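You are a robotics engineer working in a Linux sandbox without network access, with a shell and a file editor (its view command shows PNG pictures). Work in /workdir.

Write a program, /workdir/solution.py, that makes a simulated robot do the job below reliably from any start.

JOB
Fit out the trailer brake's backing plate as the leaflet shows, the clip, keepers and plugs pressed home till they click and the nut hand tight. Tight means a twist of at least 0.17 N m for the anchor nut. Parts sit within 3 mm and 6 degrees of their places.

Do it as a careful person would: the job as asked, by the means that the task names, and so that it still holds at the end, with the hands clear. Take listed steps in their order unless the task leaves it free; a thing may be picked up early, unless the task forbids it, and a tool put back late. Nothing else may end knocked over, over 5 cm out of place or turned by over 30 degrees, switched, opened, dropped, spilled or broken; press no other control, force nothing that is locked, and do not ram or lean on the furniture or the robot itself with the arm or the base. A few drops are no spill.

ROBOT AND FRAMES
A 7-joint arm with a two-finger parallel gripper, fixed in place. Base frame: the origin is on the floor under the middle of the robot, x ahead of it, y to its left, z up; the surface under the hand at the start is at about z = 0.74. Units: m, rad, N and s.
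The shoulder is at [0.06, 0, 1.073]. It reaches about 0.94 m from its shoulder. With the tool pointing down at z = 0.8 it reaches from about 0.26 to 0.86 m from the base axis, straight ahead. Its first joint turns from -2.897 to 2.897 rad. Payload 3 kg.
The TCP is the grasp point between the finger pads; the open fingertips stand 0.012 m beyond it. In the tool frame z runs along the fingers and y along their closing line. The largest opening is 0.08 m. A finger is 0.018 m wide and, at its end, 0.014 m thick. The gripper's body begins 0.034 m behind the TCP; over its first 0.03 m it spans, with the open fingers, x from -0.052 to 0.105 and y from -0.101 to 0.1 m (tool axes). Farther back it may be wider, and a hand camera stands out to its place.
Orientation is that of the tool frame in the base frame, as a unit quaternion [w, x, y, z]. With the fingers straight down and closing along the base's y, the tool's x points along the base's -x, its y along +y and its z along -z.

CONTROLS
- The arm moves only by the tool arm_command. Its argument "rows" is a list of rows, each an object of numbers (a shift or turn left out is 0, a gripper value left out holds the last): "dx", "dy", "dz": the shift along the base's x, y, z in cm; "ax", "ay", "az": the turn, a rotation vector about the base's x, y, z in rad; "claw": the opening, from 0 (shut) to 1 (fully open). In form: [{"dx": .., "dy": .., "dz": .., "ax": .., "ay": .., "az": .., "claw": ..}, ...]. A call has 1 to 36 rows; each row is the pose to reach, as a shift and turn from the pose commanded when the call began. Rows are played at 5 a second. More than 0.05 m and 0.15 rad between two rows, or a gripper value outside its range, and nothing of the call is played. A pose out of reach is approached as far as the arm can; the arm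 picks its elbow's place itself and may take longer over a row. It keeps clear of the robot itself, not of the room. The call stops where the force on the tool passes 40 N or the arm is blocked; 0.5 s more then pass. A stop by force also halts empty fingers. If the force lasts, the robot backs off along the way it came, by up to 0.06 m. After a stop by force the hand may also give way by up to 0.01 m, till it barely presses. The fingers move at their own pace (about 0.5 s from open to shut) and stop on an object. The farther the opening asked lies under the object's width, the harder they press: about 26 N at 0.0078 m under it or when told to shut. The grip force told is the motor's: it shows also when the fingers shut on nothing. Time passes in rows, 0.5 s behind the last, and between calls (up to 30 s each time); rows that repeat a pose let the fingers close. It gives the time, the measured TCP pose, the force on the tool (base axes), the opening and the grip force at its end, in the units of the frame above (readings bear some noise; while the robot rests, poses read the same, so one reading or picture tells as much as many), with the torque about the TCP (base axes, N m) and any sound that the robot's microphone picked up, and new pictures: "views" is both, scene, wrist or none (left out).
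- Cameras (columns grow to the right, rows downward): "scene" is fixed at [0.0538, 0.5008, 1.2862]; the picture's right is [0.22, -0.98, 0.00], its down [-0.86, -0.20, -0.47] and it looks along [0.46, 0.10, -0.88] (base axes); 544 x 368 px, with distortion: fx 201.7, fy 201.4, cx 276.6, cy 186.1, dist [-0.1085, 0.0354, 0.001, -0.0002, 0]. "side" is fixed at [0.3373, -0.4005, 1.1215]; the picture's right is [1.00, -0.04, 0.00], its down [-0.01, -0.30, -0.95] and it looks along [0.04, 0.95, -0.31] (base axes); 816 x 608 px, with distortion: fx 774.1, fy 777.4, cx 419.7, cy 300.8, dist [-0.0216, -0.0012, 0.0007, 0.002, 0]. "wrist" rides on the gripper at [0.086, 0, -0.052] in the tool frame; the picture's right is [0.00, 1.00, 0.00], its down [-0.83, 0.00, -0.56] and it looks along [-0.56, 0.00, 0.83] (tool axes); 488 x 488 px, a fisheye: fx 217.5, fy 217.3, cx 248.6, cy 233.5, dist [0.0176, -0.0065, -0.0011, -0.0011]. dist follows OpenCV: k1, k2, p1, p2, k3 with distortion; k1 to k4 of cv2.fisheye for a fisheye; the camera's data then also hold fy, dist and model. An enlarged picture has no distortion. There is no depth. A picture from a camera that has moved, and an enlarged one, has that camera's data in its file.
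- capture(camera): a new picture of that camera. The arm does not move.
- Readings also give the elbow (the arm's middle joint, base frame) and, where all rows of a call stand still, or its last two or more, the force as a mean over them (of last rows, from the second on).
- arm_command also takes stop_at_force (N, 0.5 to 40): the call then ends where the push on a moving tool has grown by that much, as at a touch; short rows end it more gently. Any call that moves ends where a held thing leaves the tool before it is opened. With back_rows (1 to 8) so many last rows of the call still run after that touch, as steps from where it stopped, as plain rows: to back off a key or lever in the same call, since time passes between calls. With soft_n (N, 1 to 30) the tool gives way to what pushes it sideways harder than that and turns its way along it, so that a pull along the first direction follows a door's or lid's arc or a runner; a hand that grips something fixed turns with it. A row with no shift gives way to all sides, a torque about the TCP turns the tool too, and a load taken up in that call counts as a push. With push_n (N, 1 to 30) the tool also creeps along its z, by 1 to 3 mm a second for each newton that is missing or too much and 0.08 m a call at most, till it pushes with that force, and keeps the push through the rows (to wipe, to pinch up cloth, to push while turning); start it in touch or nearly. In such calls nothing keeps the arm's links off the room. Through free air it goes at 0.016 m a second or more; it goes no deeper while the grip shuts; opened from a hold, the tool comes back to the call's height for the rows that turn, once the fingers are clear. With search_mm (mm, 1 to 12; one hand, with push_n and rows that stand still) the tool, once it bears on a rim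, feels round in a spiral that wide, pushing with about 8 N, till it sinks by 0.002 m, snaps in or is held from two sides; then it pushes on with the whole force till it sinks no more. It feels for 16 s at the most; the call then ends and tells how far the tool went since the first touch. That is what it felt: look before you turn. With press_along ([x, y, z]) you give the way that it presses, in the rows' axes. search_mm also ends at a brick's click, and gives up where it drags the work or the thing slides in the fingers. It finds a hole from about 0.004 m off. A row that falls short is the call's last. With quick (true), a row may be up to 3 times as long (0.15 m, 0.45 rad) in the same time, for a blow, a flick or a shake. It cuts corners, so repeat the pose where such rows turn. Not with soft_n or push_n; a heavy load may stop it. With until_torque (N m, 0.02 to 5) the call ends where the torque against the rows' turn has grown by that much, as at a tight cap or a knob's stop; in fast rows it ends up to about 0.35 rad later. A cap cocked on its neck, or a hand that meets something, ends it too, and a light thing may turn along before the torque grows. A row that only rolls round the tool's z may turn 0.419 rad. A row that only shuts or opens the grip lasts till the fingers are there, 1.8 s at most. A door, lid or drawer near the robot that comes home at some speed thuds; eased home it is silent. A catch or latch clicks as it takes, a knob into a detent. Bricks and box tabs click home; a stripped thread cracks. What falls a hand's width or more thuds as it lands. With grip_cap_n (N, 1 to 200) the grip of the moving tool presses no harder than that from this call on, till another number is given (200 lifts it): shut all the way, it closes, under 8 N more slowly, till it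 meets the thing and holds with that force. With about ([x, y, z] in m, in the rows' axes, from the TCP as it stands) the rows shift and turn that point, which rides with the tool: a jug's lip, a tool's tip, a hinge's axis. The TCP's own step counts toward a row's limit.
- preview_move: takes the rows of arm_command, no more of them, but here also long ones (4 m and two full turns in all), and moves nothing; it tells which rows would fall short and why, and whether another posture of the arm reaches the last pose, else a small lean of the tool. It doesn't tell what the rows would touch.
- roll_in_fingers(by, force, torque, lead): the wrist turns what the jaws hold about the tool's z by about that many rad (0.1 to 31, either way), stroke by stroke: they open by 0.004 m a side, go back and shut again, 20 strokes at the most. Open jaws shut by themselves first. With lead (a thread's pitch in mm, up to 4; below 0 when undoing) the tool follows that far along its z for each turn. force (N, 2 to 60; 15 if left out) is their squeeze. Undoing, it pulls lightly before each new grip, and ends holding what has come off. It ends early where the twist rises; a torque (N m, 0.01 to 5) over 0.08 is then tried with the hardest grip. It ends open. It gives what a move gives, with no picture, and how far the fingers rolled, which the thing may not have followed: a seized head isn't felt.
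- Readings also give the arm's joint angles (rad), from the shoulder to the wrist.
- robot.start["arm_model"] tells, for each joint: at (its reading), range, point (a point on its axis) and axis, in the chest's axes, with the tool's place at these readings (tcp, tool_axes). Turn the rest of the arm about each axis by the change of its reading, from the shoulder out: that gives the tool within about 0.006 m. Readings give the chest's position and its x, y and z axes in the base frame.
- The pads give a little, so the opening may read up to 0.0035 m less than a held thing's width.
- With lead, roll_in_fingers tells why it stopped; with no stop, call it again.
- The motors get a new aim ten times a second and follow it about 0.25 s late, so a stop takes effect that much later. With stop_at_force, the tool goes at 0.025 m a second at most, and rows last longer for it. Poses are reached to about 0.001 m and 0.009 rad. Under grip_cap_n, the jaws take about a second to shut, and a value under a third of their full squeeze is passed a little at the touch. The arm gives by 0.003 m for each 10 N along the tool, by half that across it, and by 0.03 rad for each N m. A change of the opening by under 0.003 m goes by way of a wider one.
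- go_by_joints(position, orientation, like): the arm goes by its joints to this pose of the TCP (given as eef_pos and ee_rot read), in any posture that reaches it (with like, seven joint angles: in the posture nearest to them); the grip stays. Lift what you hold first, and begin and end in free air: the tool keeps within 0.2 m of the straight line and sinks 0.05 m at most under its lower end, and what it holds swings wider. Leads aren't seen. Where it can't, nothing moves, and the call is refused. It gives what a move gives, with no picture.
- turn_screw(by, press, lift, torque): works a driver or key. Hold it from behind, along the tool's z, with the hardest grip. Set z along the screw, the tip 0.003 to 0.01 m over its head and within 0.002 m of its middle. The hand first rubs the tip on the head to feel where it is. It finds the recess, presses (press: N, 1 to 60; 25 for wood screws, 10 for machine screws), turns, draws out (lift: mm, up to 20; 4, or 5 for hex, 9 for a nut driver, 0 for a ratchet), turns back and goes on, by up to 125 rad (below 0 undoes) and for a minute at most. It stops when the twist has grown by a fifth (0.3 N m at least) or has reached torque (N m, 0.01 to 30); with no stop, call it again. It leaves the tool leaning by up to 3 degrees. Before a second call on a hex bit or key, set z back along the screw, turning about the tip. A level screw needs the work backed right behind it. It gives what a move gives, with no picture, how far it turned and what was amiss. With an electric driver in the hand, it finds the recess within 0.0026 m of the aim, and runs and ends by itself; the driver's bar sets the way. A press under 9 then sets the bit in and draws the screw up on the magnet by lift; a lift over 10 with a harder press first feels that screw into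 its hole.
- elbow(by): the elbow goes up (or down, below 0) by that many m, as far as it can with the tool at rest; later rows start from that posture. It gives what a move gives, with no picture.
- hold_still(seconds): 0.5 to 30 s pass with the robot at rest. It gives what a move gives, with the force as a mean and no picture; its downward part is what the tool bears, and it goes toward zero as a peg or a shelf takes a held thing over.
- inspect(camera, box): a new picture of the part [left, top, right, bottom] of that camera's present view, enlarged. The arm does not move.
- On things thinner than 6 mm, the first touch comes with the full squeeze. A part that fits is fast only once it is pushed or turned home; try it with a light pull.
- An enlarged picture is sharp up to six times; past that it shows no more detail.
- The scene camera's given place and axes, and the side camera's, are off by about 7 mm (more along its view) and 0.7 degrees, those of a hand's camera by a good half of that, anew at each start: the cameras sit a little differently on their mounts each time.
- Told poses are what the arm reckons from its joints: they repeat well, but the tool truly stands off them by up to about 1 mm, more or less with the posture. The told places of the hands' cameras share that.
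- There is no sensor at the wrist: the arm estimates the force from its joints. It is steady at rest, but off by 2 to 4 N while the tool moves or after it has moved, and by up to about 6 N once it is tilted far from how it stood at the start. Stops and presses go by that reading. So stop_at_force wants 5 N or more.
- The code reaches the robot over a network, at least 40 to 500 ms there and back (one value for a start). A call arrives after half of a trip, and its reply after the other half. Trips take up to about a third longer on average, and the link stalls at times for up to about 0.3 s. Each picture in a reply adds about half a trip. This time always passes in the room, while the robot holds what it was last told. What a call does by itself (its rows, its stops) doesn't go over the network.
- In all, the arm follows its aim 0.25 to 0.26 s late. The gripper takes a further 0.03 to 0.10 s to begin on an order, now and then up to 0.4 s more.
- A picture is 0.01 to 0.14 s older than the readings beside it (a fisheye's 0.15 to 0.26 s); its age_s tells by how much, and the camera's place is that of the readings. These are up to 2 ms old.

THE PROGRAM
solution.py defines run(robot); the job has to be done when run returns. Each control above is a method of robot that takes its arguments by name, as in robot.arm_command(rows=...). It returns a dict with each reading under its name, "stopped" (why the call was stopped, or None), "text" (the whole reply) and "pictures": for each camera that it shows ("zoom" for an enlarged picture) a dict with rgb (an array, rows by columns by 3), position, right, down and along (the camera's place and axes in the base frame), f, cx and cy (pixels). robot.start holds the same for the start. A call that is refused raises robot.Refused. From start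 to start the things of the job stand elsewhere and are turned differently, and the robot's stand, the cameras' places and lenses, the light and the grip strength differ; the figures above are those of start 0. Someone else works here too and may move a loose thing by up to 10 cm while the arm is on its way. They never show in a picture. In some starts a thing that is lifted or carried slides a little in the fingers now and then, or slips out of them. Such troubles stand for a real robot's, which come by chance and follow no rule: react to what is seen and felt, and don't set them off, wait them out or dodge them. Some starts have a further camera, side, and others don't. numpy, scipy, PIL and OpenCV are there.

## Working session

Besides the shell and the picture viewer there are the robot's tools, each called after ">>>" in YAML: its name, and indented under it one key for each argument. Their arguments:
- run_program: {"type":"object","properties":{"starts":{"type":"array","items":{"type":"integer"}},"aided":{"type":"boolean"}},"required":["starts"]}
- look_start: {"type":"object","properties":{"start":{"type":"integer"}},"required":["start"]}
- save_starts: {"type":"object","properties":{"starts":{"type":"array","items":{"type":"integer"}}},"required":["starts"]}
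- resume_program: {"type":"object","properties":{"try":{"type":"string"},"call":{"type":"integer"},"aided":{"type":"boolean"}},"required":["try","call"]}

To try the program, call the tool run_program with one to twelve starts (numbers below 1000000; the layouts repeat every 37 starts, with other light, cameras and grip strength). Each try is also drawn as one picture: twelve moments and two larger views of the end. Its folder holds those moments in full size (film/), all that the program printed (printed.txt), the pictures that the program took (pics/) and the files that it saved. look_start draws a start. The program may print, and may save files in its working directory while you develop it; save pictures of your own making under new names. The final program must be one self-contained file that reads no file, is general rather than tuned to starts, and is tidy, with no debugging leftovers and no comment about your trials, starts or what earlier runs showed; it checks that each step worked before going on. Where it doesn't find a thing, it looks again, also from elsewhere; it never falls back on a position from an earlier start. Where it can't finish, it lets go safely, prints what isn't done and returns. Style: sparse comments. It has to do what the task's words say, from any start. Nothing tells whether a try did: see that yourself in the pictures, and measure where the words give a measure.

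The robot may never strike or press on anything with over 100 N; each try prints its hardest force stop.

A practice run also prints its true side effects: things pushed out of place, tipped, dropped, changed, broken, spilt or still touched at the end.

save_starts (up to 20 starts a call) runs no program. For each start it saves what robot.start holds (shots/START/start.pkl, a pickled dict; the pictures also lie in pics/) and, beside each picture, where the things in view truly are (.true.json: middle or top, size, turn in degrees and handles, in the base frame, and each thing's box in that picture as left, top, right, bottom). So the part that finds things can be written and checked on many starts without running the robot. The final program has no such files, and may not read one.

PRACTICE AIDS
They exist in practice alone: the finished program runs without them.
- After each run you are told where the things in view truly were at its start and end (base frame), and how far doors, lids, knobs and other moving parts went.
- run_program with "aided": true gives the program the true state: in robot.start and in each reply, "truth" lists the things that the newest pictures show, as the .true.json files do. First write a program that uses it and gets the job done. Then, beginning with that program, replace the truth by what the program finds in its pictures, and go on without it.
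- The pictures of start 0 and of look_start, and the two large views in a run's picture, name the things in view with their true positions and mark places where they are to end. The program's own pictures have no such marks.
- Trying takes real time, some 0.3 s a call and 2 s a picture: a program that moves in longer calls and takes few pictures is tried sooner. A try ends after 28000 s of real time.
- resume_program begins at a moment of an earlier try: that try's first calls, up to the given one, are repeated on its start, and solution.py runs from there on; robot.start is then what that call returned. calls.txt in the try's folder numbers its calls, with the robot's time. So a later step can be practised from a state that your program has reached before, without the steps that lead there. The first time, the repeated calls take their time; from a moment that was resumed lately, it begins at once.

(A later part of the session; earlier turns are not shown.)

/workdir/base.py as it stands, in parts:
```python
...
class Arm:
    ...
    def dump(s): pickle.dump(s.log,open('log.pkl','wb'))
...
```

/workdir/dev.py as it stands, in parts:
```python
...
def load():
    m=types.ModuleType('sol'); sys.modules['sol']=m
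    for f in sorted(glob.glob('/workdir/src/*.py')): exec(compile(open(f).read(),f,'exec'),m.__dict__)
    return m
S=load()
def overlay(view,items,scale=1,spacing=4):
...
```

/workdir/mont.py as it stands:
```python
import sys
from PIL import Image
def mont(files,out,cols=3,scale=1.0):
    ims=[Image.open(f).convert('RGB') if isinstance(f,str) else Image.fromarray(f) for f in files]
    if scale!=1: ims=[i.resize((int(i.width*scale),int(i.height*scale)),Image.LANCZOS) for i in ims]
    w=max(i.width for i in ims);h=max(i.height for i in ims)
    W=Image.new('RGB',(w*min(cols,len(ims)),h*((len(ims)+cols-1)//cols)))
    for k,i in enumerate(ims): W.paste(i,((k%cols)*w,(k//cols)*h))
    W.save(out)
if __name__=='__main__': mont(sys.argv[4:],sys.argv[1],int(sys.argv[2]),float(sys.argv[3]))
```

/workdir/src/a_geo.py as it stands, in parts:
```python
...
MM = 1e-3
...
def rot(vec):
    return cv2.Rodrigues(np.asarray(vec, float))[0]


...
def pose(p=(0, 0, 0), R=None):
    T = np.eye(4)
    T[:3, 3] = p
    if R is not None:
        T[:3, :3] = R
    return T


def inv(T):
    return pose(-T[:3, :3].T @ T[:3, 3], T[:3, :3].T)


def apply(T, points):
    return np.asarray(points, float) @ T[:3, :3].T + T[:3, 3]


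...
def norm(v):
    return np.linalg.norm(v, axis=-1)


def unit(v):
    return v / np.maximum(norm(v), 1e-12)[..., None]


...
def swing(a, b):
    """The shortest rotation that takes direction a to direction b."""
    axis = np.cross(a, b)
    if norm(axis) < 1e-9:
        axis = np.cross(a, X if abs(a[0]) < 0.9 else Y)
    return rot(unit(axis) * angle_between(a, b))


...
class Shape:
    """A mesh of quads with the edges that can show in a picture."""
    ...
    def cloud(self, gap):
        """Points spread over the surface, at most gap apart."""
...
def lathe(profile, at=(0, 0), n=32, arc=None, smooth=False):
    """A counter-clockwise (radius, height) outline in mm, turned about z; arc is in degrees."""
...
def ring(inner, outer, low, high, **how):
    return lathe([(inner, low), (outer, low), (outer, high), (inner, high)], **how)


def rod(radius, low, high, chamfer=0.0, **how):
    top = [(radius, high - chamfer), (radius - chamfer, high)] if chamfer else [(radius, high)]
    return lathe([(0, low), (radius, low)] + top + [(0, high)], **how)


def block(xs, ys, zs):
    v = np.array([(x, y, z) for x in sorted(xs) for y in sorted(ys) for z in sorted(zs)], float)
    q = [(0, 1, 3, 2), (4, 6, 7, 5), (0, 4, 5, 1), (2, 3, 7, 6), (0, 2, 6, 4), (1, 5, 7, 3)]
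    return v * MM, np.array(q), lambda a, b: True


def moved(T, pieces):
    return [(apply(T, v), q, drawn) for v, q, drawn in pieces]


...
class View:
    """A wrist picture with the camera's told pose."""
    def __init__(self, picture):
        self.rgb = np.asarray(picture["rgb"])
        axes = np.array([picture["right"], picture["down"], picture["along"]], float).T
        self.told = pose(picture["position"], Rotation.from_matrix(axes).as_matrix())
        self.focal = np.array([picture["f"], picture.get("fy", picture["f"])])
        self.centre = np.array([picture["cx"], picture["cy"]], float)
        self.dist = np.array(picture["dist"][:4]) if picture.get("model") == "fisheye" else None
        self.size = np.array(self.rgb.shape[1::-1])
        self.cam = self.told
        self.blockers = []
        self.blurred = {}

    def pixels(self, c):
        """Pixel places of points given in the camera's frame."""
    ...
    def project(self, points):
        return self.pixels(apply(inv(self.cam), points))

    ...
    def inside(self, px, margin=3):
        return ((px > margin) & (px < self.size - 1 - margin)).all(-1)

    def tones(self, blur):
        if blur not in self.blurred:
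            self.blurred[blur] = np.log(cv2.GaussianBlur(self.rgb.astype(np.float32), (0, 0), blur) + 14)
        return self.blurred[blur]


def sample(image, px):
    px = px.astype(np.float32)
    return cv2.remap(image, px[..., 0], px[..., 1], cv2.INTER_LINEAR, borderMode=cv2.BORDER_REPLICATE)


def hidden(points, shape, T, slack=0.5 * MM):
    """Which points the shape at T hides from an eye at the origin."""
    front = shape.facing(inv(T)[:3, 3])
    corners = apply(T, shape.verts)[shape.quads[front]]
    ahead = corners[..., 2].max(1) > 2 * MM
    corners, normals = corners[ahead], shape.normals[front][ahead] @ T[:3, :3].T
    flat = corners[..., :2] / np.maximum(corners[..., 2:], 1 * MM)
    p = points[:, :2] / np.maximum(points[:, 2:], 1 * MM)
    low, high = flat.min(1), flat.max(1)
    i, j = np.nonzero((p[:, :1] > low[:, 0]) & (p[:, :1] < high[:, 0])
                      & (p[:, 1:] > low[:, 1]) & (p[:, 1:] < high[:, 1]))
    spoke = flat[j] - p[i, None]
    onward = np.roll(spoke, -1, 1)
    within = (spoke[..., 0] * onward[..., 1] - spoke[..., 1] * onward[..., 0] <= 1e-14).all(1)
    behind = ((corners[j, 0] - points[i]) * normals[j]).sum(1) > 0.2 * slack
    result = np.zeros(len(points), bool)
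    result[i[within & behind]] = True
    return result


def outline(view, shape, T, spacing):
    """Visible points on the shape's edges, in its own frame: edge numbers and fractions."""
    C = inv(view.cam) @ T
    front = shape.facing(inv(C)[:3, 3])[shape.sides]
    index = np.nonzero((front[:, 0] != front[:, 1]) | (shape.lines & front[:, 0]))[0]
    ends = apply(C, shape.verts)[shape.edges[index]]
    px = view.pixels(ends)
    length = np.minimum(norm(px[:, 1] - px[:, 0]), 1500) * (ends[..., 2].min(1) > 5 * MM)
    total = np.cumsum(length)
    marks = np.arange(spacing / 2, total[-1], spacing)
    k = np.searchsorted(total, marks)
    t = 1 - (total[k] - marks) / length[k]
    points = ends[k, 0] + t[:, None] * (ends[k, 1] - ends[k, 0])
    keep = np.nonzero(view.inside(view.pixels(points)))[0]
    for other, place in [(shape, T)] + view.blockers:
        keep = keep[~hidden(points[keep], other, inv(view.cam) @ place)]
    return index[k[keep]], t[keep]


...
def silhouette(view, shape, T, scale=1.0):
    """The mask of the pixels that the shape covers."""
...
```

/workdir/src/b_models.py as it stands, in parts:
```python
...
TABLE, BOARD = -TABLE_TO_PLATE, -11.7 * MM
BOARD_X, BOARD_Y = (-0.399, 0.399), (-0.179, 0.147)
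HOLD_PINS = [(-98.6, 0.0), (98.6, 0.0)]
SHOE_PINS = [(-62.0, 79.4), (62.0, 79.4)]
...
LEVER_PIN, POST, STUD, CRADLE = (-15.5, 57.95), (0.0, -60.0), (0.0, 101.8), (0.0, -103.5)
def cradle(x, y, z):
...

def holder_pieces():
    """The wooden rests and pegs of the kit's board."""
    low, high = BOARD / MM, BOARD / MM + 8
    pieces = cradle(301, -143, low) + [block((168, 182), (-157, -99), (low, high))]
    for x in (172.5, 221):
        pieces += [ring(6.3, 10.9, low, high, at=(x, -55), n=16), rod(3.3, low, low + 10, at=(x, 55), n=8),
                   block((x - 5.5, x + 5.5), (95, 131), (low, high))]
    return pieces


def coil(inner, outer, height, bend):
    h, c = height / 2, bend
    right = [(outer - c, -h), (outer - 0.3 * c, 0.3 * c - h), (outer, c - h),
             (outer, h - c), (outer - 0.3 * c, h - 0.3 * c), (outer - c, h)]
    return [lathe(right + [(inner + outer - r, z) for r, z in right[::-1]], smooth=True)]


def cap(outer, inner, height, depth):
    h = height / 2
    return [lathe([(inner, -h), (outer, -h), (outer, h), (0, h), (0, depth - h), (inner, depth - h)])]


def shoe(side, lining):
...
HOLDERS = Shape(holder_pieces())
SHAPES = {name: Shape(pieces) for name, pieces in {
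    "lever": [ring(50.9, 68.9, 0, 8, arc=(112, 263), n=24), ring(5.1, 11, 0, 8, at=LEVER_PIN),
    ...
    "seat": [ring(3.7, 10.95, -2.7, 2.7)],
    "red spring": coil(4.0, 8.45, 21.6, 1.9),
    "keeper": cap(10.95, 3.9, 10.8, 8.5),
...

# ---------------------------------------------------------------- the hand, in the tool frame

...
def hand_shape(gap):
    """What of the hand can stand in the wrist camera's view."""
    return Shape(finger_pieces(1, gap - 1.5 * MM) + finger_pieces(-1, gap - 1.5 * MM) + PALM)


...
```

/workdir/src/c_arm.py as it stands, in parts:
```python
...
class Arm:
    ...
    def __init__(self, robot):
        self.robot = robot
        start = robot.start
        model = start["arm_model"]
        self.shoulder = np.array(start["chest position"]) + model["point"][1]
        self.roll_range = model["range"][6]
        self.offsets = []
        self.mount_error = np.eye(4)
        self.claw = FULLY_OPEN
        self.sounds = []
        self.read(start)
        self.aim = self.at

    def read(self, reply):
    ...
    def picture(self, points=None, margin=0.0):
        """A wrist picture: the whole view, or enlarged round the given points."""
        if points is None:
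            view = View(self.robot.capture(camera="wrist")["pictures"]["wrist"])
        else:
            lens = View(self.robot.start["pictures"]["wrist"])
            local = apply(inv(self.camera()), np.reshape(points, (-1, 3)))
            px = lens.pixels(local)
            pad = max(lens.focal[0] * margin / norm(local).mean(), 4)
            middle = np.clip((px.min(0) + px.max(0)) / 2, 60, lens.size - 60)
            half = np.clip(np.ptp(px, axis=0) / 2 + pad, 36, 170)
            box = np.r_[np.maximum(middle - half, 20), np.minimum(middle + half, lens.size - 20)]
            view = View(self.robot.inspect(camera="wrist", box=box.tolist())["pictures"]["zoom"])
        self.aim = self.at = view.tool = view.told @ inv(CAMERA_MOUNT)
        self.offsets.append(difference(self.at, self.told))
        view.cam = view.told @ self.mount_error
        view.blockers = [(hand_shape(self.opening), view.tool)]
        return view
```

View /workdir/tmp/a.png

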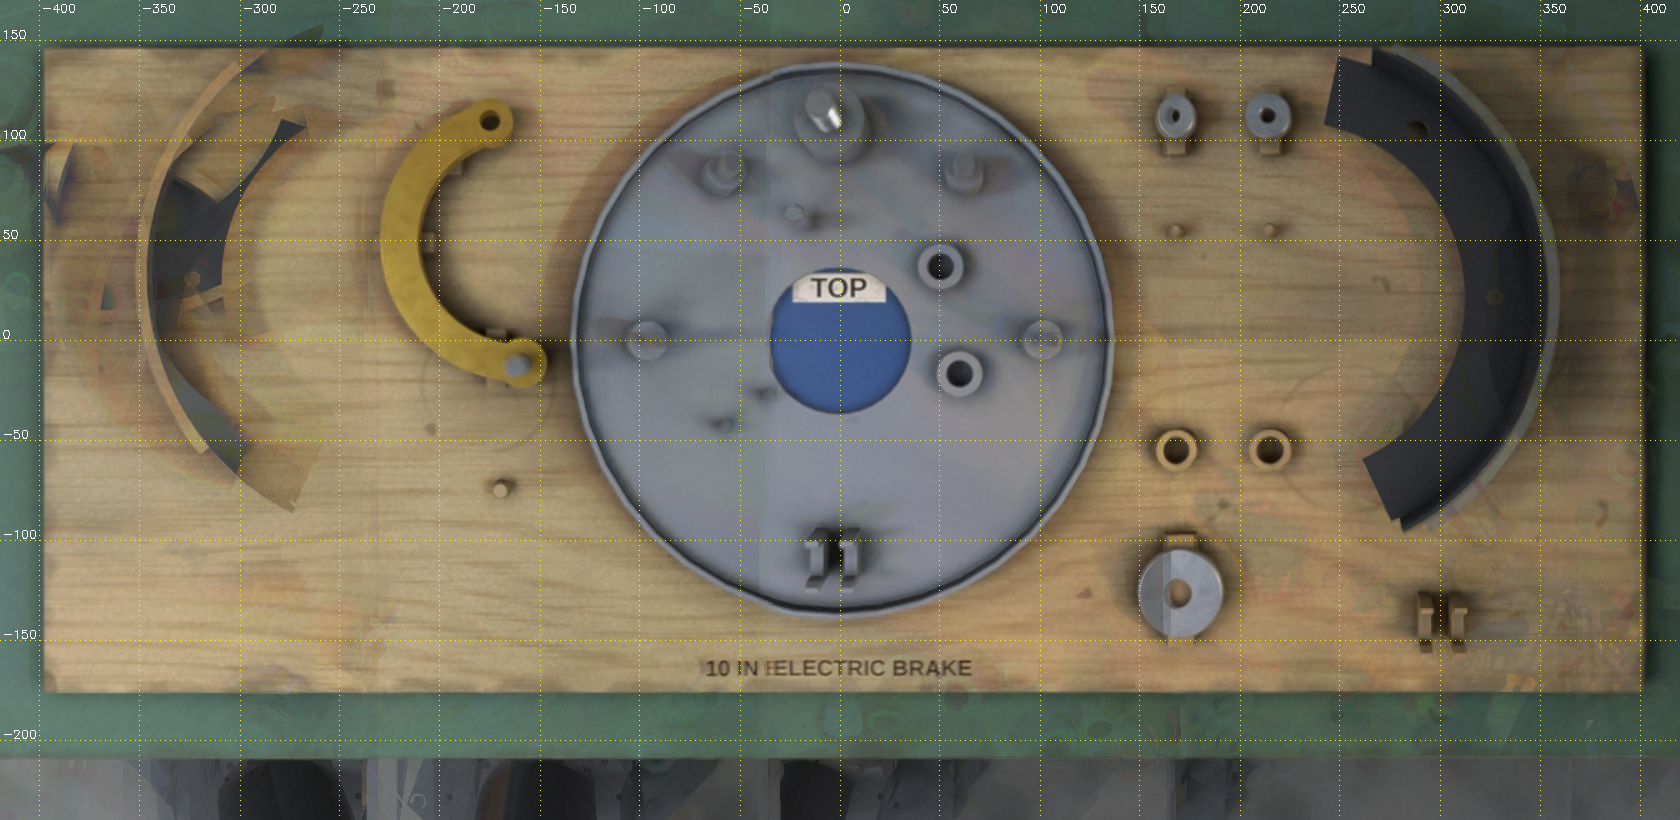

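```bash
cd /workdir && rm -f tmp/*.png && python3 - <<'E'
s=open('src/b_models.py').read()
a=s.index("def holder_pieces"); b=s.index("def coil")
s=s[:a]+'''def holder_pieces():
    """The wooden rests and pegs of the kit's board."""
    low, high = BOARD / MM, BOARD / MM + 8
    pieces = cradle(301, -141, low) + [block((163, 177), (-154, -97), (low, high)),
                                       rod(4.2, low, low + 10, at=(-170, -75), n=12)]
    for x in (168, 215):
        pieces += [ring(6.3, 10, low, high, at=(x, -55), n=16), rod(2.7, low, low + 10, at=(x, 55), n=8),
                   block((x - 5, x + 5), (93, 129), (low, high))]
    for angle in (130, 180, 258):
        pieces += moved(pose((-0.1595, 0.0495, 0), rot(np.radians(angle) * Z)), [block((43, 74), (-5, 5), (low, high))])
    return pieces


'''+s[b:]
open('src/b_models.py','w').write(s)
E
cat > t3.py <<'E'
from dev import *
from sol import *
import pfit
T,M=pickle.load(open('tmp/cal0.pkl','rb'))
D=pickle.load(open('data0.pkl','rb'))
ims=[]
for i in (25,27,29,49,51,55,70,71):
    v=View(D[i]); v.cam=v.told@M
    ims.append(overlay(v,[(HOLDERS,T)],1,3))
mont(ims,'tmp/a.png',4,1)
E
python3 t3.py
```

```text
(no output)
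```

View /workdir/tmp/a.png

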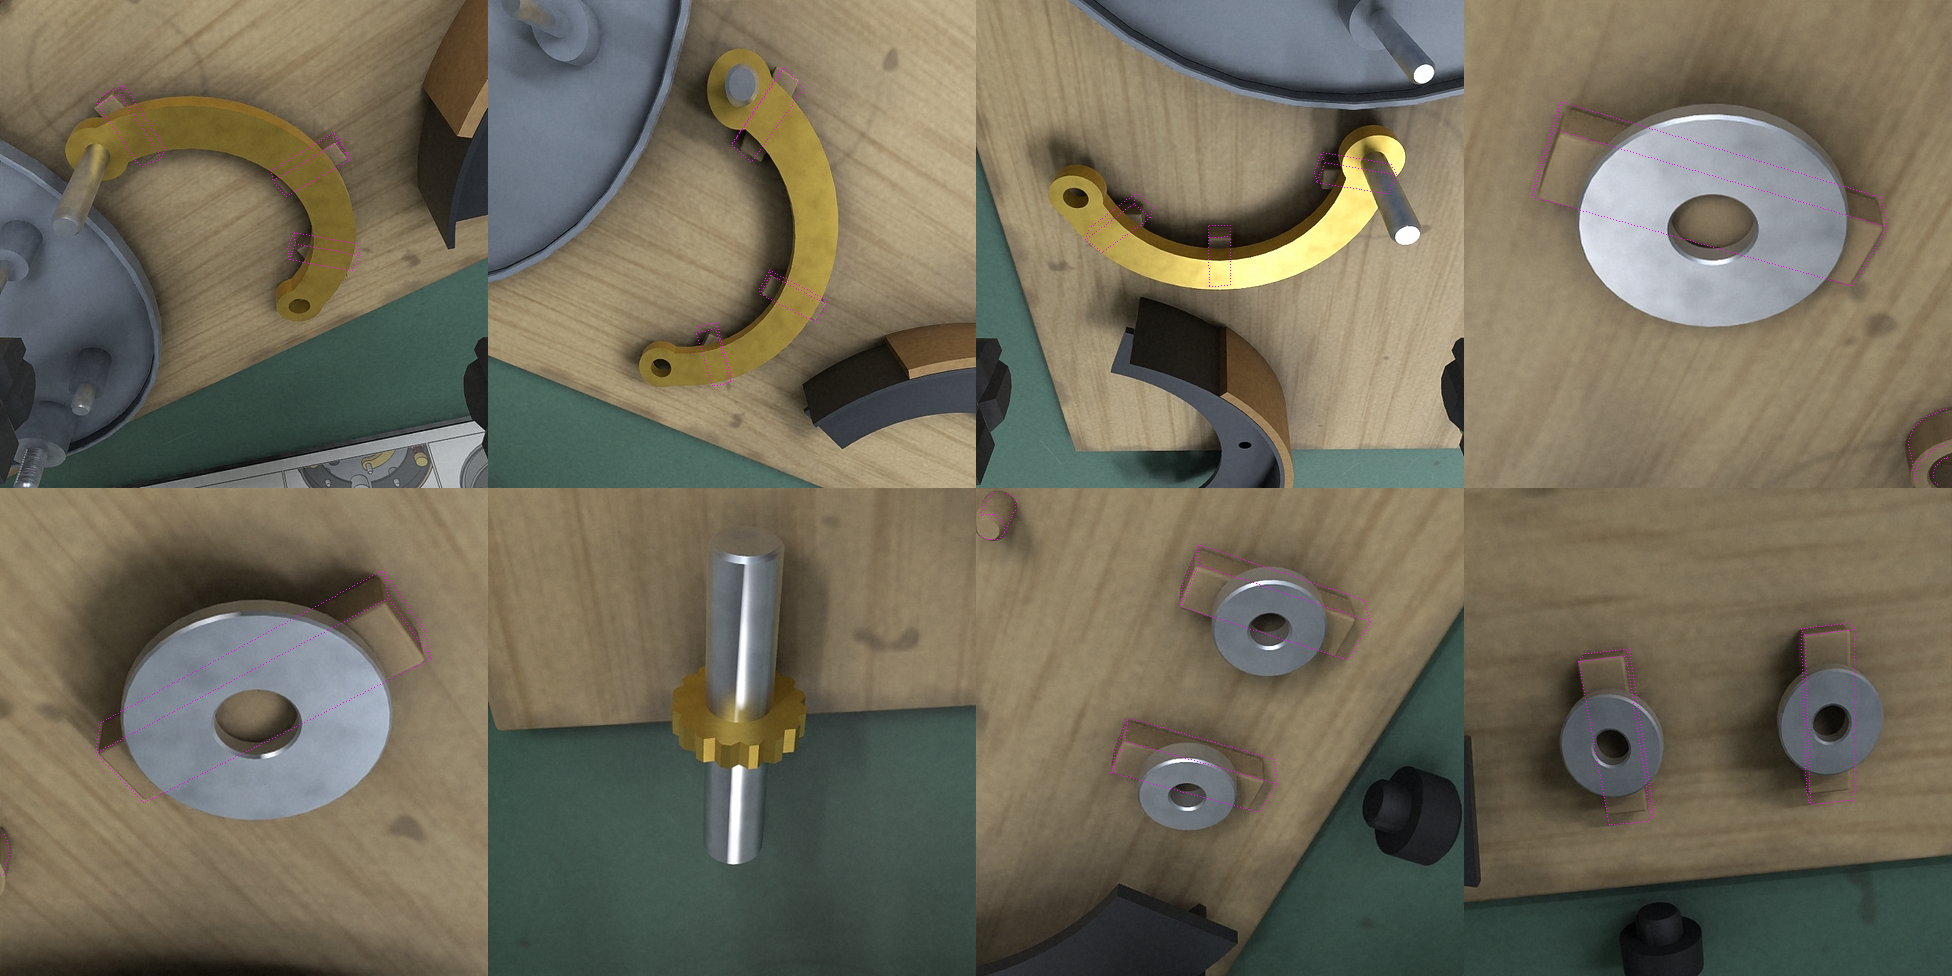

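```bash
cd /workdir && rm -f tmp/*.png && python3 - <<'E'
from dev import *
from sol import *
d=pickle.load(open(f'runs/009_start13/log2.pkl','rb'))
ims=[]
for i in (0,2,4):
    v=d['fish'][i]; c=apply(d['P'],[0,0.33,0.05]); a=unit(c-v.cam[:3,3]); r=unit(np.cross(a,Z)); R=np.c_[r,np.cross(a,r),a]
    g=(np.arange(600)-300)/450; D=np.stack(np.broadcast_arrays(g[None,:],g[:,None],1),-1)@R.T
    im=sample(v.rgb,v.project(v.cam[:3,3]+D)).copy(); im[::50,::5]=(255,255,0); im[::5,::50]=(255,255,0); ims.append(im)
    pickle.dump((v.cam[:3,3],R),open(f'tmp/lv{i}.pkl','wb'))
mont(ims,'tmp/a.png',3,1)
E
```

```text
(no output)
```

View /workdir/tmp/a.png

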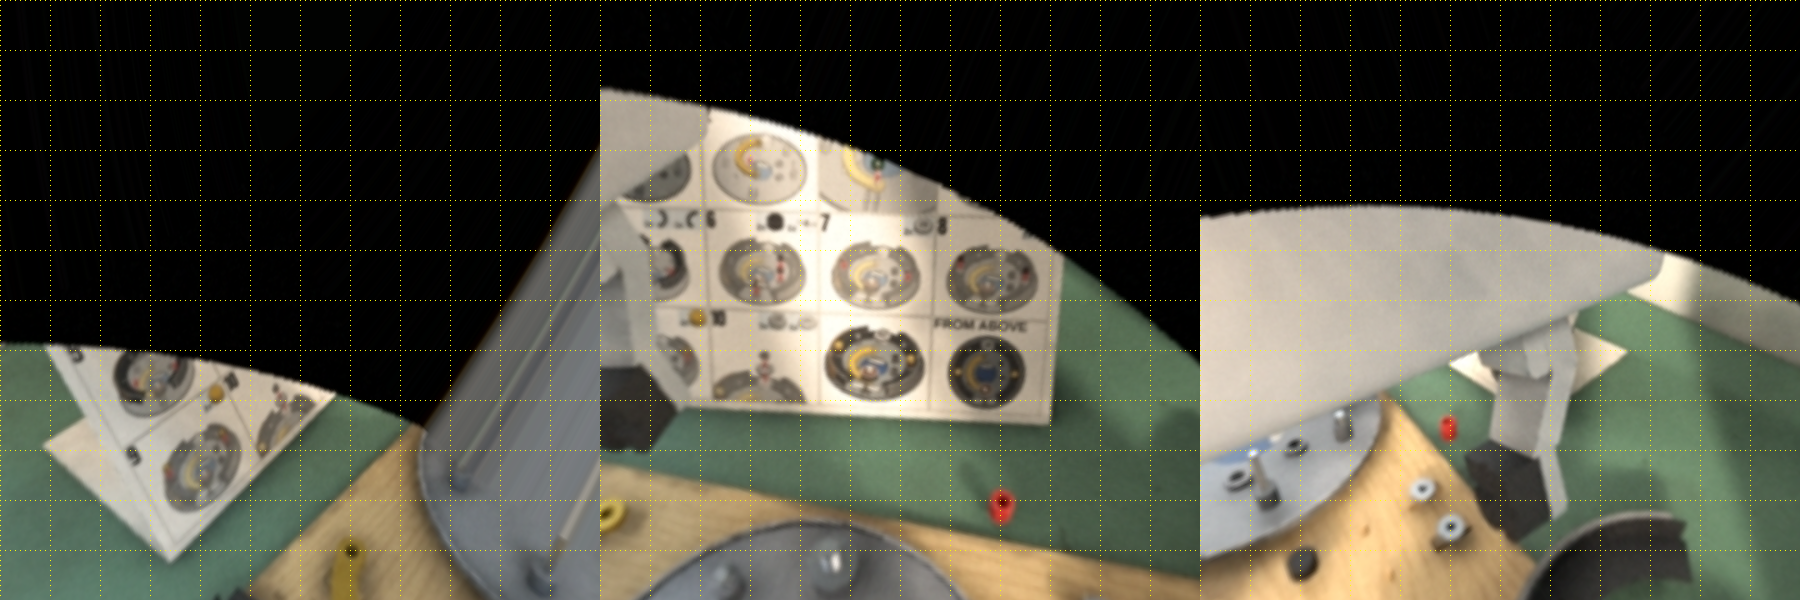

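```bash
cd /workdir && rm -f tmp/*.png && python3 - <<'E'
from dev import *
import pickle
ims=[]
for s in (0,13):
    st=pickle.load(open(f'shots/{s}/start.pkl','rb'))
    print(list(st['pictures']))
    for k in ('scene','side'):
        if k in st['pictures']:
            im=np.array(st['pictures'][k]['rgb']); 
            if k=='scene': im=cv2.resize(im,None,fx=1.5,fy=1.5,interpolation=cv2.INTER_CUBIC)
            c=np.zeros((610,820,3),np.uint8); c[:im.shape[0],:im.shape[1]]=im[:610,:820]; c[::50,::5]=(255,255,0); c[::5,::50]=(255,255,0); ims.append(c)
mont(ims[:2],'tmp/a.png',2,1)
E
```

```text
['scene', 'wrist', 'side']
['scene', 'wrist', 'side']
```

View /workdir/tmp/a.png

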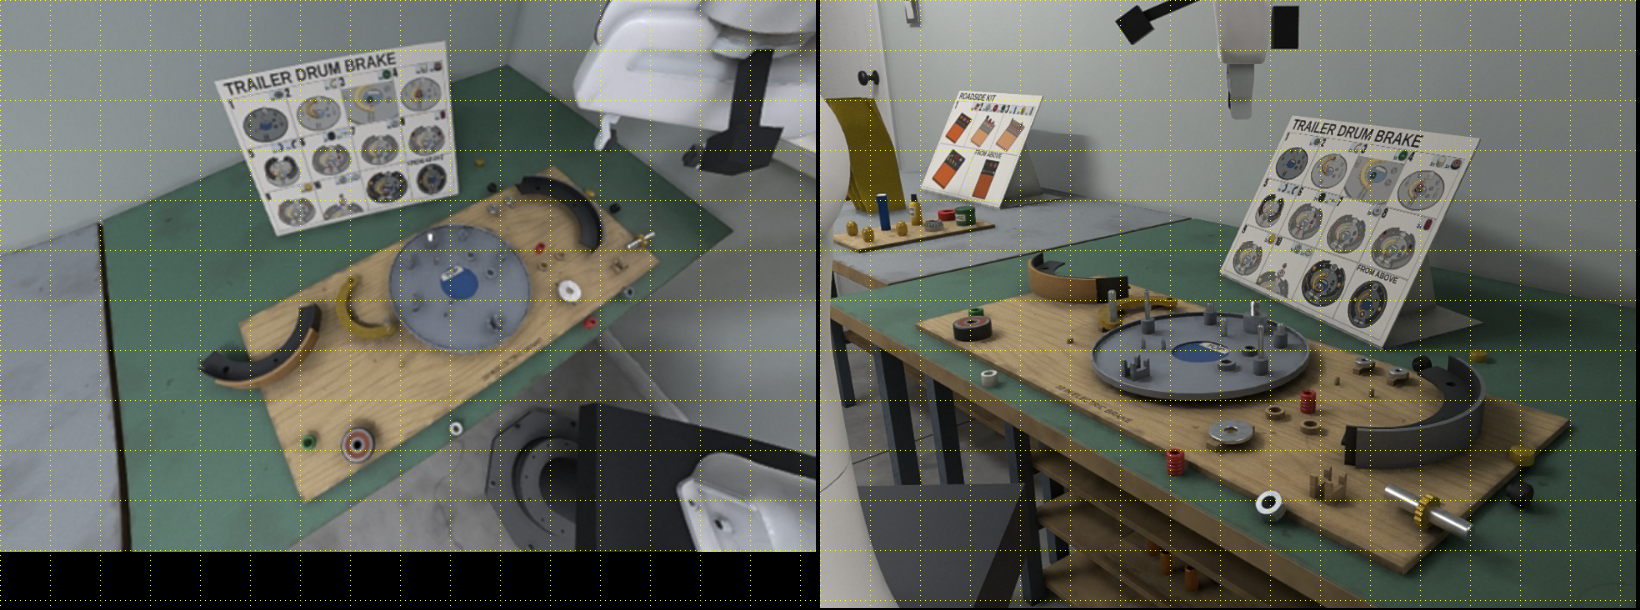

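```bash
cd /workdir && rm -f tmp/*.png && python3 - <<'E'
from dev import *
from sol import *
np.set_printoptions(suppress=True,linewidth=170,precision=1)
st=pickle.load(open(f'shots/0/start.pkl','rb'))['pictures']
T,M=pickle.load(open('tmp/cal0.pkl','rb'))
def ray(p,px):
    K=np.array([[p['f'],0,p['cx']],[0,p['fy'],p['cy']],[0,0,1]])
    m=cv2.undistortPoints(np.array([[px]],float),K,np.array(p['dist']))[0,0]
    d=m[0]*np.array(p['right'])+m[1]*np.array(p['down'])+np.array(p['along']); return np.array(p['position']),unit(d)
C=[]
for a,b in (((276,236),(1220,272)),((459,194),(1381,348)),((444,41),(1480,139)),((214,81),(1290,116))):
    A=np.zeros((3,3));r=np.zeros(3)
    for o,d in (ray(st['scene'],np.array(a)/1.5),ray(st['side'],np.array(b)-[820,0])):
        Mx=np.eye(3)-np.outer(d,d); A+=Mx; r+=Mx@o
    C.append(apply(inv(T),np.linalg.solve(A,r))*1e3); print(C[-1])
C=np.array(C); print(norm(C-np.roll(C,1,0)), np.degrees(np.arctan2(C[2,2]-C[1,2],norm((C[2]-C[1])[:2]))))
o,d=ray(st['side'],np.array([1483-820,323])); print('foot',apply(inv(T),o+d*(0.74-o[2])/d[2])*1e3)
for a in ((733,231),(508,65),(100,223),(131,550)):
    o,d=ray(st['scene'],np.array(a)/1.5); print('table',apply(inv(T),o+d*(0.74-o[2])/d[2])*1e3)
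E
```

```text
[-250.6  302.7    4.7]
[148.6 184.4   7.1]
[184.9 331.8 261.6]
[-211.2  436.2  261.5]
[292.1 416.4 296.3 409.7] 59.19204357208607
foot [168.9 426.  -20.7]
table [ 686.5 -237.   -18.8]
table [708.8 627.8 -20.1]
table [-622.1  623.2  -22.4]
table [-634.5  -87.7  -21.4]
```

```bash
cd /workdir && python3 - <<'E'
from dev import *
from sol import *
np.set_printoptions(suppress=True,linewidth=170,precision=1)
d=pickle.load(open(f'runs/009_start13/log2.pkl','rb')); P=d['P']
def pt(i,px,z=0.74):
    o,R=pickle.load(open(f'tmp/lv{i}.pkl','rb')); r=R@np.r_[(np.array(px)-300)/450,1]; return apply(inv(P),o+r*(z-o[2])/r[2])*1e3
a,b,f=pt(0,(170,560)),pt(2,(448,424)),pt(0,(44,445)); print(a,b,f,norm(a-b),norm(a-f),pt(4,(250,365)),pt(4,(428,352)))
# side edge direction
o,R=pickle.load(open('tmp/lv0.pkl','rb')); r=R@np.r_[(np.array((45,345))-300)/450,1]
o=apply(inv(P),o)*1e3; r=P[:3,:3].T@r; u=unit(b-a); t=((a-o)@u)/(r@u); q=o+t*r-a; print(q,np.degrees(np.arcsin(q[2]/norm(q))))
E
```

```text
[-265.7  210.5  -20.6] [150.5 265.  -20.6] [-291.5  397.9  -20.6] 419.7852473269505 189.22536916885304 [  0.1 245.9 -20.6] [125.4 457.8 -20.6]
[-12.7  96.8 161.7] 58.87437042213064
```

```bash
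cd /workdir && cat lst.py | head -20; ls shots/0 shots/0/pics; python3 -c "
import json;d=json.load(open('shots/0/pics/000_scene.true.json'));print(str(d)[:700])"; python3 -c "import matplotlib; print(matplotlib.__version__)"
```

```text
import json,glob,pickle,sys
import numpy as np
for s in sorted([int(x.split('/')[1]) for x in glob.glob('shots/*')]):
    if len(sys.argv)>1 and str(s) not in sys.argv[1:]: continue
    st=pickle.load(open(f'shots/{s}/start.pkl','rb'))
    print('==',s,st['eef_pos'],st['ee_rot'],{c:(np.round(p['position'],2).tolist(),p['f'],p['rgb'].shape) for c,p in st['pictures'].items()})
    seen={}
    for f in glob.glob(f'shots/{s}/pics/*.true.json'):
        for t in json.load(open(f))['things']:
            seen[(t['name'],tuple(t['centre']))]=t
    for k in sorted(seen):
        t=seen[k]; print('   ',t['name'],t['centre'],t['size'],t['yaw'],t['tilt'],t['foot_top_z'],{a:b for a,b in t.items() if a not in('name','centre','size','yaw','tilt','foot_top_z','box')})
shots/0:
pics
start.pkl

shots/0/pics:
000_scene.json
000_scene.png
000_scene.true.json
000_side.json
000_side.png
000_side.true.json
000_wrist.json
000_wrist.png
000_wrist.true.json
{'time_s': 0.0, 'things': [{'name': 'curved magnet lever', 'centre': [0.223, 0.65, 0.782], 'size': [0.081, 0.141, 0.051], 'yaw': -45.0, 'tilt': 0, 'foot_top_z': [0.757, 0.808], 'box': [224, 184, 264, 227]}, {'name': 'short green spring', 'centre': [-0.006, 0.66, 0.755], 'size': [0.022, 0.022, 0.012], 'yaw': 115.0, 'tilt': 0, 'foot_top_z': [0.749, 0.761], 'box': [201, 290, 211, 301]}, {'name': 'round brake magnet', 'centre': [0.012, 0.583, 0.759], 'size': [0.05, 0.05, 0.02], 'yaw': 9.0, 'tilt': 0, 'foot_top_z': [0.749, 0.769], 'box': [227, 285, 250, 309]}, {'name': 'brown lined brake shoe', 'centre': [0.113,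 0.782, 0.769], 'size': [0.108, 0.223, 0.04], 'yaw': 50.0, 'tilt': 0, 'foot_top_z': [0Traceback (most recent call last):
  File "<string>", line 1, in <module>
    import matplotlib; print(matplotlib.__version__)
    ^^^^^^^^^^^^^^^^^
ModuleNotFoundError: No module named 'matplotlib'
```

```bash
cd /workdir && rm -f tmp/*.png && cat >> dev.py <<'E'
NAMES={'curved magnet lever':'lever','short green spring':'green spring','round brake magnet':'magnet','brown lined brake shoe':'brown shoe','grey lined brake shoe':'grey shoe','star wheel adjuster':'adjuster','spring seat':'seat','red hold down spring':'red spring','wide anchor washer':'washer','white magnet clip':'clip','gold spring keeper':'keeper','rubber blanking plug':'plug','anchor nut':'nut'}
STARTS=(0,1,3,4,7,8,10,13,18,23,24)
def truth(s):
    seen={}
    for f in glob.glob(f'/workdir/shots/{s%37}/pics/*.true.json'):
        for t in json.load(open(f))['things']:
            if t['name'] in NAMES: seen[(t['name'],tuple(t['centre']))]=(NAMES[t['name']],np.array(t['centre']),t['tilt'],t['yaw'])
    return list(seen.values())
def data(s):
    d=pickle.load(open(f'/workdir/runs/009_start{s}/log2.pkl','rb'))
    for v in d['survey']+d['fish']: v.blockers=[(S.hand_shape(0.08),v.tool)]
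    return d
np.set_printoptions(suppress=True,linewidth=170)
E
cat > t4.py <<'E'
from dev import *
from sol import *
cols={'green spring':(0,200,0),'seat':(120,120,255),'red spring':(255,0,0),'washer':(0,0,255),'clip':(200,0,200),'keeper':(255,160,0),'plug':(0,0,0),'wood':(150,100,40),'mat':(0,110,90),'plate':(0,200,255),'magnet':(255,120,160),'lever':(200,200,0),'woodsh':(100,60,0)}
rad={'green spring':(7,10),'seat':(5,9),'red spring':(4,7),'washer':(9,19),'clip':(0,7),'keeper':(0,9),'plug':(0,8),'magnet':(12,17)}
pts=[]
for s in STARTS:
    d=data(s); P=d['P']; rng=np.random.default_rng(0); S_={}
    def add(n,W):
        for v in d['survey']:
            px=v.project(W); ok=v.inside(px)
            if ok.sum()>3: S_.setdefault(n,[]).append(sample(np.log(cv2.GaussianBlur(v.rgb.astype(np.float32),(0,0),1)+8),px[None,ok])[0])
    for n,c,tilt,yaw in truth(s):
        if n in rad:
            r=rng.uniform(*rad[n],30)*1e-3; a=rng.uniform(0,7,30); add(n,c+np.c_[r*np.cos(a),r*np.sin(a),0*r+{'magnet':0.01,'seat':.0027}.get(n,0.003)])
    add('wood',apply(P,np.c_[rng.uniform(-.39,.39,150),rng.uniform(-.175,-.14,150),np.full(150,BOARD)]))
    add('wood',apply(P,np.c_[rng.uniform(.14,.24,80),rng.uniform(-.04,.04,80),np.full(80,BOARD)]))
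    add('mat',apply(P,np.c_[rng.uniform(-.45,.5,150),rng.uniform(.15,.17,150),np.full(150,TABLE)]))
    add('plate',apply(P,np.c_[rng.uniform(-.08,.08,60),rng.uniform(-.08,-.05,60),np.full(60,0)]))
    a=rng.uniform(2.2,4.2,40); add('lever',apply(P,np.c_[-.1595+.06*np.cos(a),.0495+.06*np.sin(a),np.full(40,0.004)]))
    S_={k:np.vstack(v) for k,v in S_.items()}; w=np.median(S_['wood'],0); 
    print(s,np.round(np.exp(w)),*[(k,np.round(np.median(S_[k],0)-w,2)) for k in('mat','plate')])
    for k,v in S_.items(): pts+=[(k,x-w) for x in v]
im=np.full((800,1600,3),255,np.uint8); rng.shuffle(pts)
for k,x in pts:
    a,b,l=x[0]-x[1],x[2]-x[1],x.mean()
    cv2.circle(im,(int(400+a*250),int(400-b*250)),1,cols[k],-1); cv2.circle(im,(int(1200+l*180),int(400-b*250)),1,cols[k],-1)
for i,k in enumerate(cols): cv2.putText(im,k,(5,15+15*i),0,0.5,cols[k])
im[400,:]=180; im[:,400]=180; im[:,1200]=180; im[:,800]=0
for t in np.arange(-1.5,1.6,.5): im[int(400-t*250),::8]=150; im[::8,int(400+t*250)]=150; im[::8,int(1200+t*180)]=150
Image.fromarray(im).save('tmp/a.png')
E
python3 t4.py
```

```text
0 [147. 132. 104.] ('mat', array([-0.72, -0.35, -0.22], dtype=float32)) ('plate', array([-0.16,  0.03,  0.37], dtype=float32))
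1 [142. 116.  82.] ('mat', array([-0.75, -0.38, -0.25], dtype=float32)) ('plate', array([-0.16,  0.03,  0.38], dtype=float32))
3 [166. 139. 100.] ('mat', array([-0.69, -0.36, -0.22], dtype=float32)) ('plate', array([-0.12,  0.06,  0.41], dtype=float32))
4 [138. 126. 102.] ('mat', array([-0.7 , -0.33, -0.23], dtype=float32)) ('plate', array([-0.04,  0.15,  0.48], dtype=float32))
7 [187. 164. 125.] ('mat', array([-0.73, -0.37, -0.22], dtype=float32)) ('plate', array([-0.12,  0.05,  0.39], dtype=float32))
8 [153. 134. 103.] ('mat', array([-0.64, -0.27, -0.14], dtype=float32)) ('plate', array([-0.17,  0.02,  0.36], dtype=float32))
10 [175. 153. 119.] ('mat', array([-0.85, -0.51, -0.37], dtype=float32)) ('plate', array([-0.21, -0.04,  0.29], dtype=float32))
13 [194. 169. 122.] ('mat', array([-0.74, -0.42, -0.29], dtype=float32)) ('plate', array([-0.25, -0.08,  0.27], dtype=float32))
18 [187. 152. 104.] ('mat', array([-0.71, -0.37, -0.19], dtype=float32)) ('plate', array([-0.11,  0.08,  0.43], dtype=float32))
23 [139. 120.  91.] ('mat', array([-0.76, -0.35, -0.19], dtype=float32)) ('plate', array([-0.17,  0.02,  0.35], dtype=float32))
24 [204. 161. 110.] ('mat', array([-1.08, -0.72, -0.55], dtype=float32)) ('plate', array([-0.2 , -0.02,  0.35], dtype=float32))
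```

View /workdir/tmp/a.png

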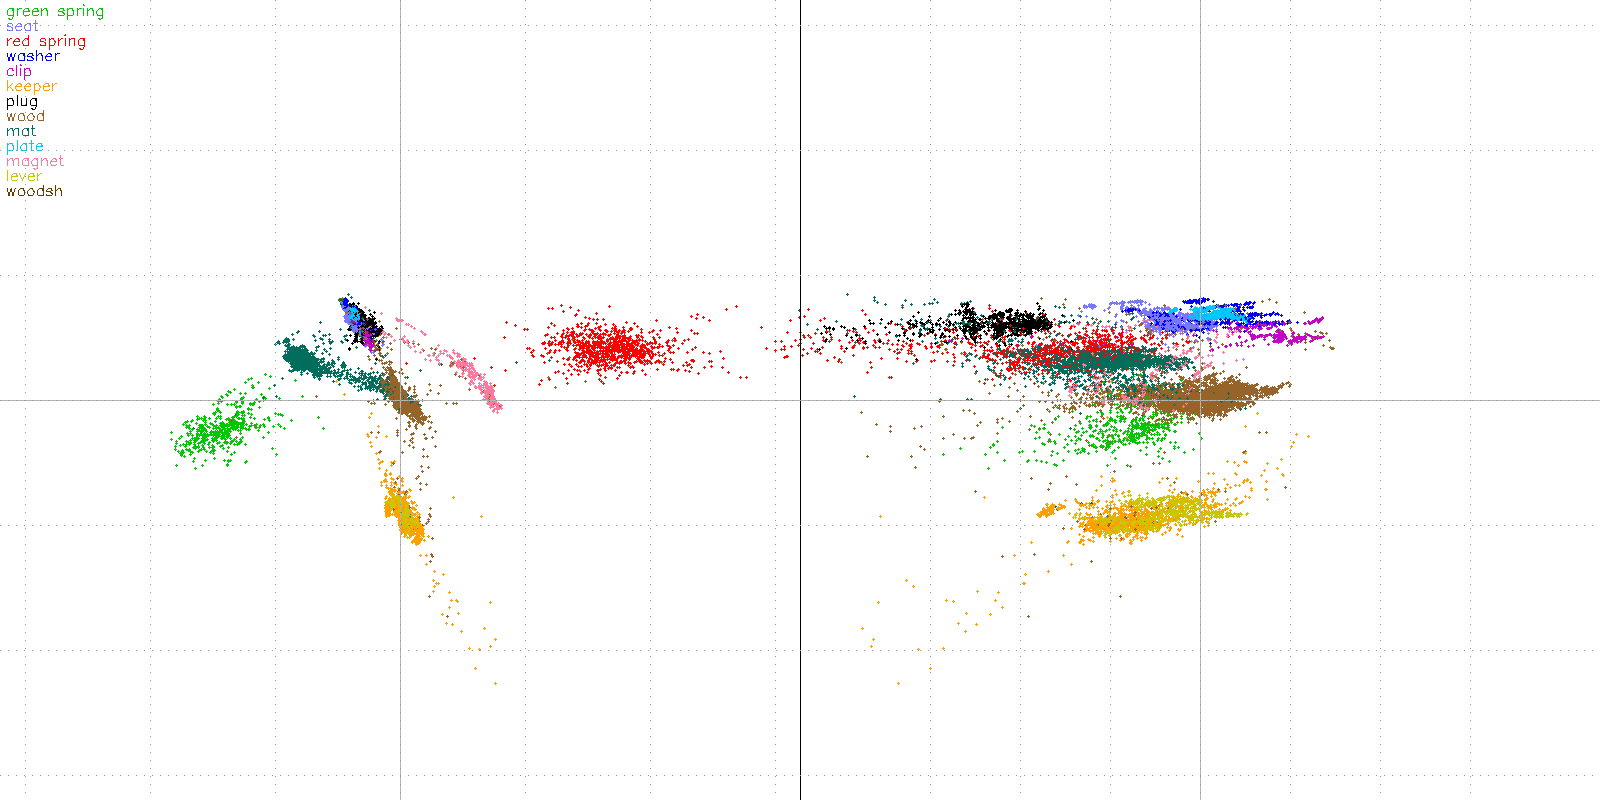

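```bash
cd /workdir
python3 - <<'E'
s=open('src/a_geo.py').read()
a=s.index("    def tones(self, blur):"); b=s.index("def sample(")
s=s[:a]+'''    def tones(self, blur):
        if blur not in self.blurred:
            self.blurred[blur] = np.log(cv2.GaussianBlur(self.rgb.astype(np.float32), (0, 0), blur) + 12)
        return self.blurred[blur]

    def sees(self, points, margin=3):
        """Which points lie in the picture and not behind the hand."""
        local = apply(inv(self.cam), points)
        px = self.pixels(local)
        if self.covered is None:
            hand = silhouette(self, *self.hand) if self.hand else np.zeros(self.size[::-1], bool)
            self.covered = cv2.dilate(hand.astype(np.uint8), np.ones((7, 7)))
        free = sample(self.covered, px.reshape(1, -1, 2) if px.ndim < 3 else px).reshape(px.shape[:-1]) == 0
        return self.inside(px, margin) & (local[..., 2] > 0.4 * norm(local)) & free

    def facing(self, centre, radius, scale):
        """The view turned straight at a point and resampled to scale metres a pixel."""
        ray = centre - self.cam[:3, 3]
        R = swing(self.cam[:3, 2], ray) @ self.cam[:3, :3]
        half = int(radius / scale)
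        grid = np.mgrid[-half:half + 1, -half:half + 1][::-1].transpose(1, 2, 0) * scale
        px = self.project(centre + grid @ R[:, :2].T)
        shrink = norm(px[half, half + 1] - px[half, half])
        source = cv2.GaussianBlur(self.rgb, (0, 0), 0.4 * shrink) if shrink > 1.5 else self.rgb
        view = View(dict(rgb=sample(source, px), position=self.cam[:3, 3], right=R[:, 0], down=R[:, 1],
                         along=R[:, 2], f=norm(ray) / scale, cx=half, cy=half))
        view.hand, view.blockers, view.white = self.hand, self.blockers, self.white
        view.known = self.inside(px, 1)
        return view


'''+s[b:]
s=s.replace('''        self.blockers = []
        self.blurred = {}
''','''        self.known = np.ones(self.size[::-1], bool)
        self.white = np.zeros(3)
        self.hand = self.covered = None
        self.blockers = []
        self.blurred = {}
''')
s=s.replace('''    keep = np.nonzero(view.inside(view.pixels(points)))[0]
    for other, place in [(shape, T)] + view.blockers:
''','''    px = view.pixels(points)
    keep = np.nonzero(view.inside(px))[0]
    keep = keep[view.known[px[keep, 1].astype(int), px[keep, 0].astype(int)]]
    for other, place in [(shape, T)] + [view.hand] * bool(view.hand) + view.blockers:
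''')
open('src/a_geo.py','w').write(s)

s=open('src/c_arm.py').read()
s=s.replace("view.blockers = [(hand_shape(self.opening), view.tool)]","view.hand, view.white = (hand_shape(self.opening), view.tool), self.white")
s=s.replace("        self.mount_error = np.eye(4)\n","        self.mount_error, self.white = np.eye(4), np.zeros(3)\n")
open('src/c_arm.py','w').write(s)

s=open('src/b_models.py').read()
s=s.replace("block((x - 5, x + 5), (93, 129), (low, high))]","block((x - 5, x + 5), (94, 127), (low, high))]")
s=s.replace("BOARD_X, BOARD_Y = (-0.399, 0.399), (-0.179, 0.147)","BOARD_X, BOARD_Y = (-0.399, 0.399), (-0.179, 0.147)\nTABLE_X, TABLE_Y = (-0.6, 0.66), (-0.215, 0.55)")
a=s.index("SHAPES = {"); b=s.index("# ---------------------------------------------------------------- the hand")
s=s[:a]+'''LEAFLET = Shape([block((-210, 210), (0, 190), (0, 1))]
                + moved(pose(R=rot(np.pi / 3 * X)), [block((-210, 210), (0, 297), (-2, 0))]))


class Kind:
    """A sort of part. Round ones are centred, with z up their axis; the others lie in the plate's frame."""

    def __init__(self, name, pieces, materials, count=1, round_=True, reversible=False, tilts=(0, 180)):
        self.name, self.materials, self.count = name, materials.split(), count
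        self.round, self.reversible, self.tilts = round_, reversible, tilts
        self.shape = Shape(pieces)
        self.cloud = self.shape.cloud(0.9 * MM if round_ else 1.3 * MM)
        self.sparse = self.cloud[::len(self.cloud) // 500 + 1]
        self.middle = (self.cloud.min(0) + self.cloud.max(0)) / 2
        self.radius = norm(self.cloud - self.middle).max()
        self.scale = 0.006 * np.sqrt(self.radius)
        self.templates = {}


KINDS = {kind.name: kind for kind in [
    Kind("brown shoe", shoe(-1, (-40, 56.1)), "dark", round_=False),
    Kind("grey shoe", shoe(1, (-58, 66.2)), "dark", round_=False),
    Kind("lever", [ring(50.9, 68.9, 0, 8, arc=(112, 263), n=24), ring(5.1, 11, 0, 8, at=LEVER_PIN),
                   rod(12, 0, 8, at=POST), rod(5.05, 8, 51, 1.2, at=POST, n=24)], "gold", round_=False),
    Kind("magnet", [lathe([(5.6, -10), (24.9, -10), (24.9, 9), (23, 10), (18.8, 10), (11.05, 10), (6.8, 10),
                           (5.6, 8.8)], n=48)], "copper steel dark"),
    Kind("adjuster", [lathe([(0, -39.8), (6.2, -39.8), (7, -39), (7, -2.9), (13.7, -2.9), (13.7, 2.9), (7, 2.9),
                             (7, 39), (6.2, 39.8), (0, 39.8)])], "steel gold", reversible=True, tilts=(60, 90)),
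    Kind("washer", [ring(6.85, 21.95, -1.6, 1.6, n=48)], "steel", reversible=True, tilts=(0, 50)),
    Kind("keeper", cap(10.95, 3.9, 10.8, 8.5), "gold", count=2),
    Kind("plug", [lathe([(0, -9.5), (5, -9.5), (5.75, -8.7), (5.75, -2.45), (10.95, -2.45), (10.95, 7.5), (9, 9.5),
                         (0, 9.5)])], "dark", count=2),
    Kind("red spring", coil(4.0, 8.45, 21.6, 1.9), "red", count=2, reversible=True, tilts=(0, 90)),
    Kind("green spring", coil(5.8, 10.9, 12.2, 2.4), "green", reversible=True, tilts=(0, 90)),
    Kind("seat", [ring(3.7, 10.95, -2.7, 2.7)], "steel", count=2, reversible=True, tilts=(0, 90)),
    Kind("clip", cap(9.0, 5.8, 13.6, 10.8), "steel"),
    Kind("nut", [ring(6.5, 11.1, -6, 6), ring(12.7, 12.75, -5, 5, n=6)], "steel", reversible=True, tilts=(0, 90)),
]}


'''+s[b:]
open('src/b_models.py','w').write(s)

s=open('dev.py').read()
a=s.index("def data(s):"); b=s.index("np.set_printoptions")
s=s[:a]+'''def data(s):
    d=pickle.load(open(f'/workdir/runs/009_start{s}/log2.pkl','rb'))
    for v in d['survey']+d['fish']+d['calib']:
        v.blockers=[]; v.hand=(S.hand_shape(0.08),v.tool); v.covered=None; v.known=np.ones((488,488),bool); v.white=np.zeros(3)
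    return d
'''+s[b:]
open('dev.py','w').write(s)
E
cat > t5.py <<'E'
from dev import *
from sol import *
import time
for k in KINDS.values(): print(k.name,len(k.cloud),round(k.radius*1e3,1),round(k.scale*1e3,2))
# exposure constancy between pictures: same plate patch in different views
for s in (0,13,24):
    d=data(s); g=np.mgrid[-0.07:0.071:0.005,-0.075:-0.05:0.005].reshape(2,-1).T; W=apply(d['P'],np.c_[g,0*g[:,0]])
    print(s,[np.round(np.median(sample(v.rgb,v.project(W)[None])[0],0)).astype(int).tolist() for v in d['calib']+d['survey']+d['fish'] if v.sees(W).all()])
E
time python3 t5.py
```

```text
brown shoe 38184 121.0 2.09
grey shoe 41506 121.0 2.09
lever 9839 81.1 1.71
magnet 11776 26.8 0.98
adjuster 8010 40.3 1.2
washer 5904 22.0 0.89
keeper 3026 12.2 0.66
plug 3187 13.3 0.69
red spring 2936 12.9 0.68
green spring 3216 11.5 0.64
seat 2216 11.3 0.64
clip 2815 11.3 0.64
nut 4462 13.7 0.7
0 [[113, 123, 136], [107, 116, 129], [117, 127, 141], [126, 135, 149], [105, 114, 126], [105, 115, 127], [121, 131, 145], [106, 115, 128], [100, 109, 121], [123, 132, 146]]
13 [[142, 148, 151], [135, 141, 145], [129, 135, 140], [148, 154, 160], [133, 139, 145], [132, 138, 143], [145, 153, 158], [128, 134, 137], [138, 145, 150]]
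24 [[166, 158, 155], [158, 150, 148], [161, 152, 150], [161, 153, 152], [155, 147, 146], [141, 134, 132], [161, 153, 152], [120, 114, 112], [123, 117, 116]]
real	0m0.824s
user	0m0.839s
sys	0m0.110s
```

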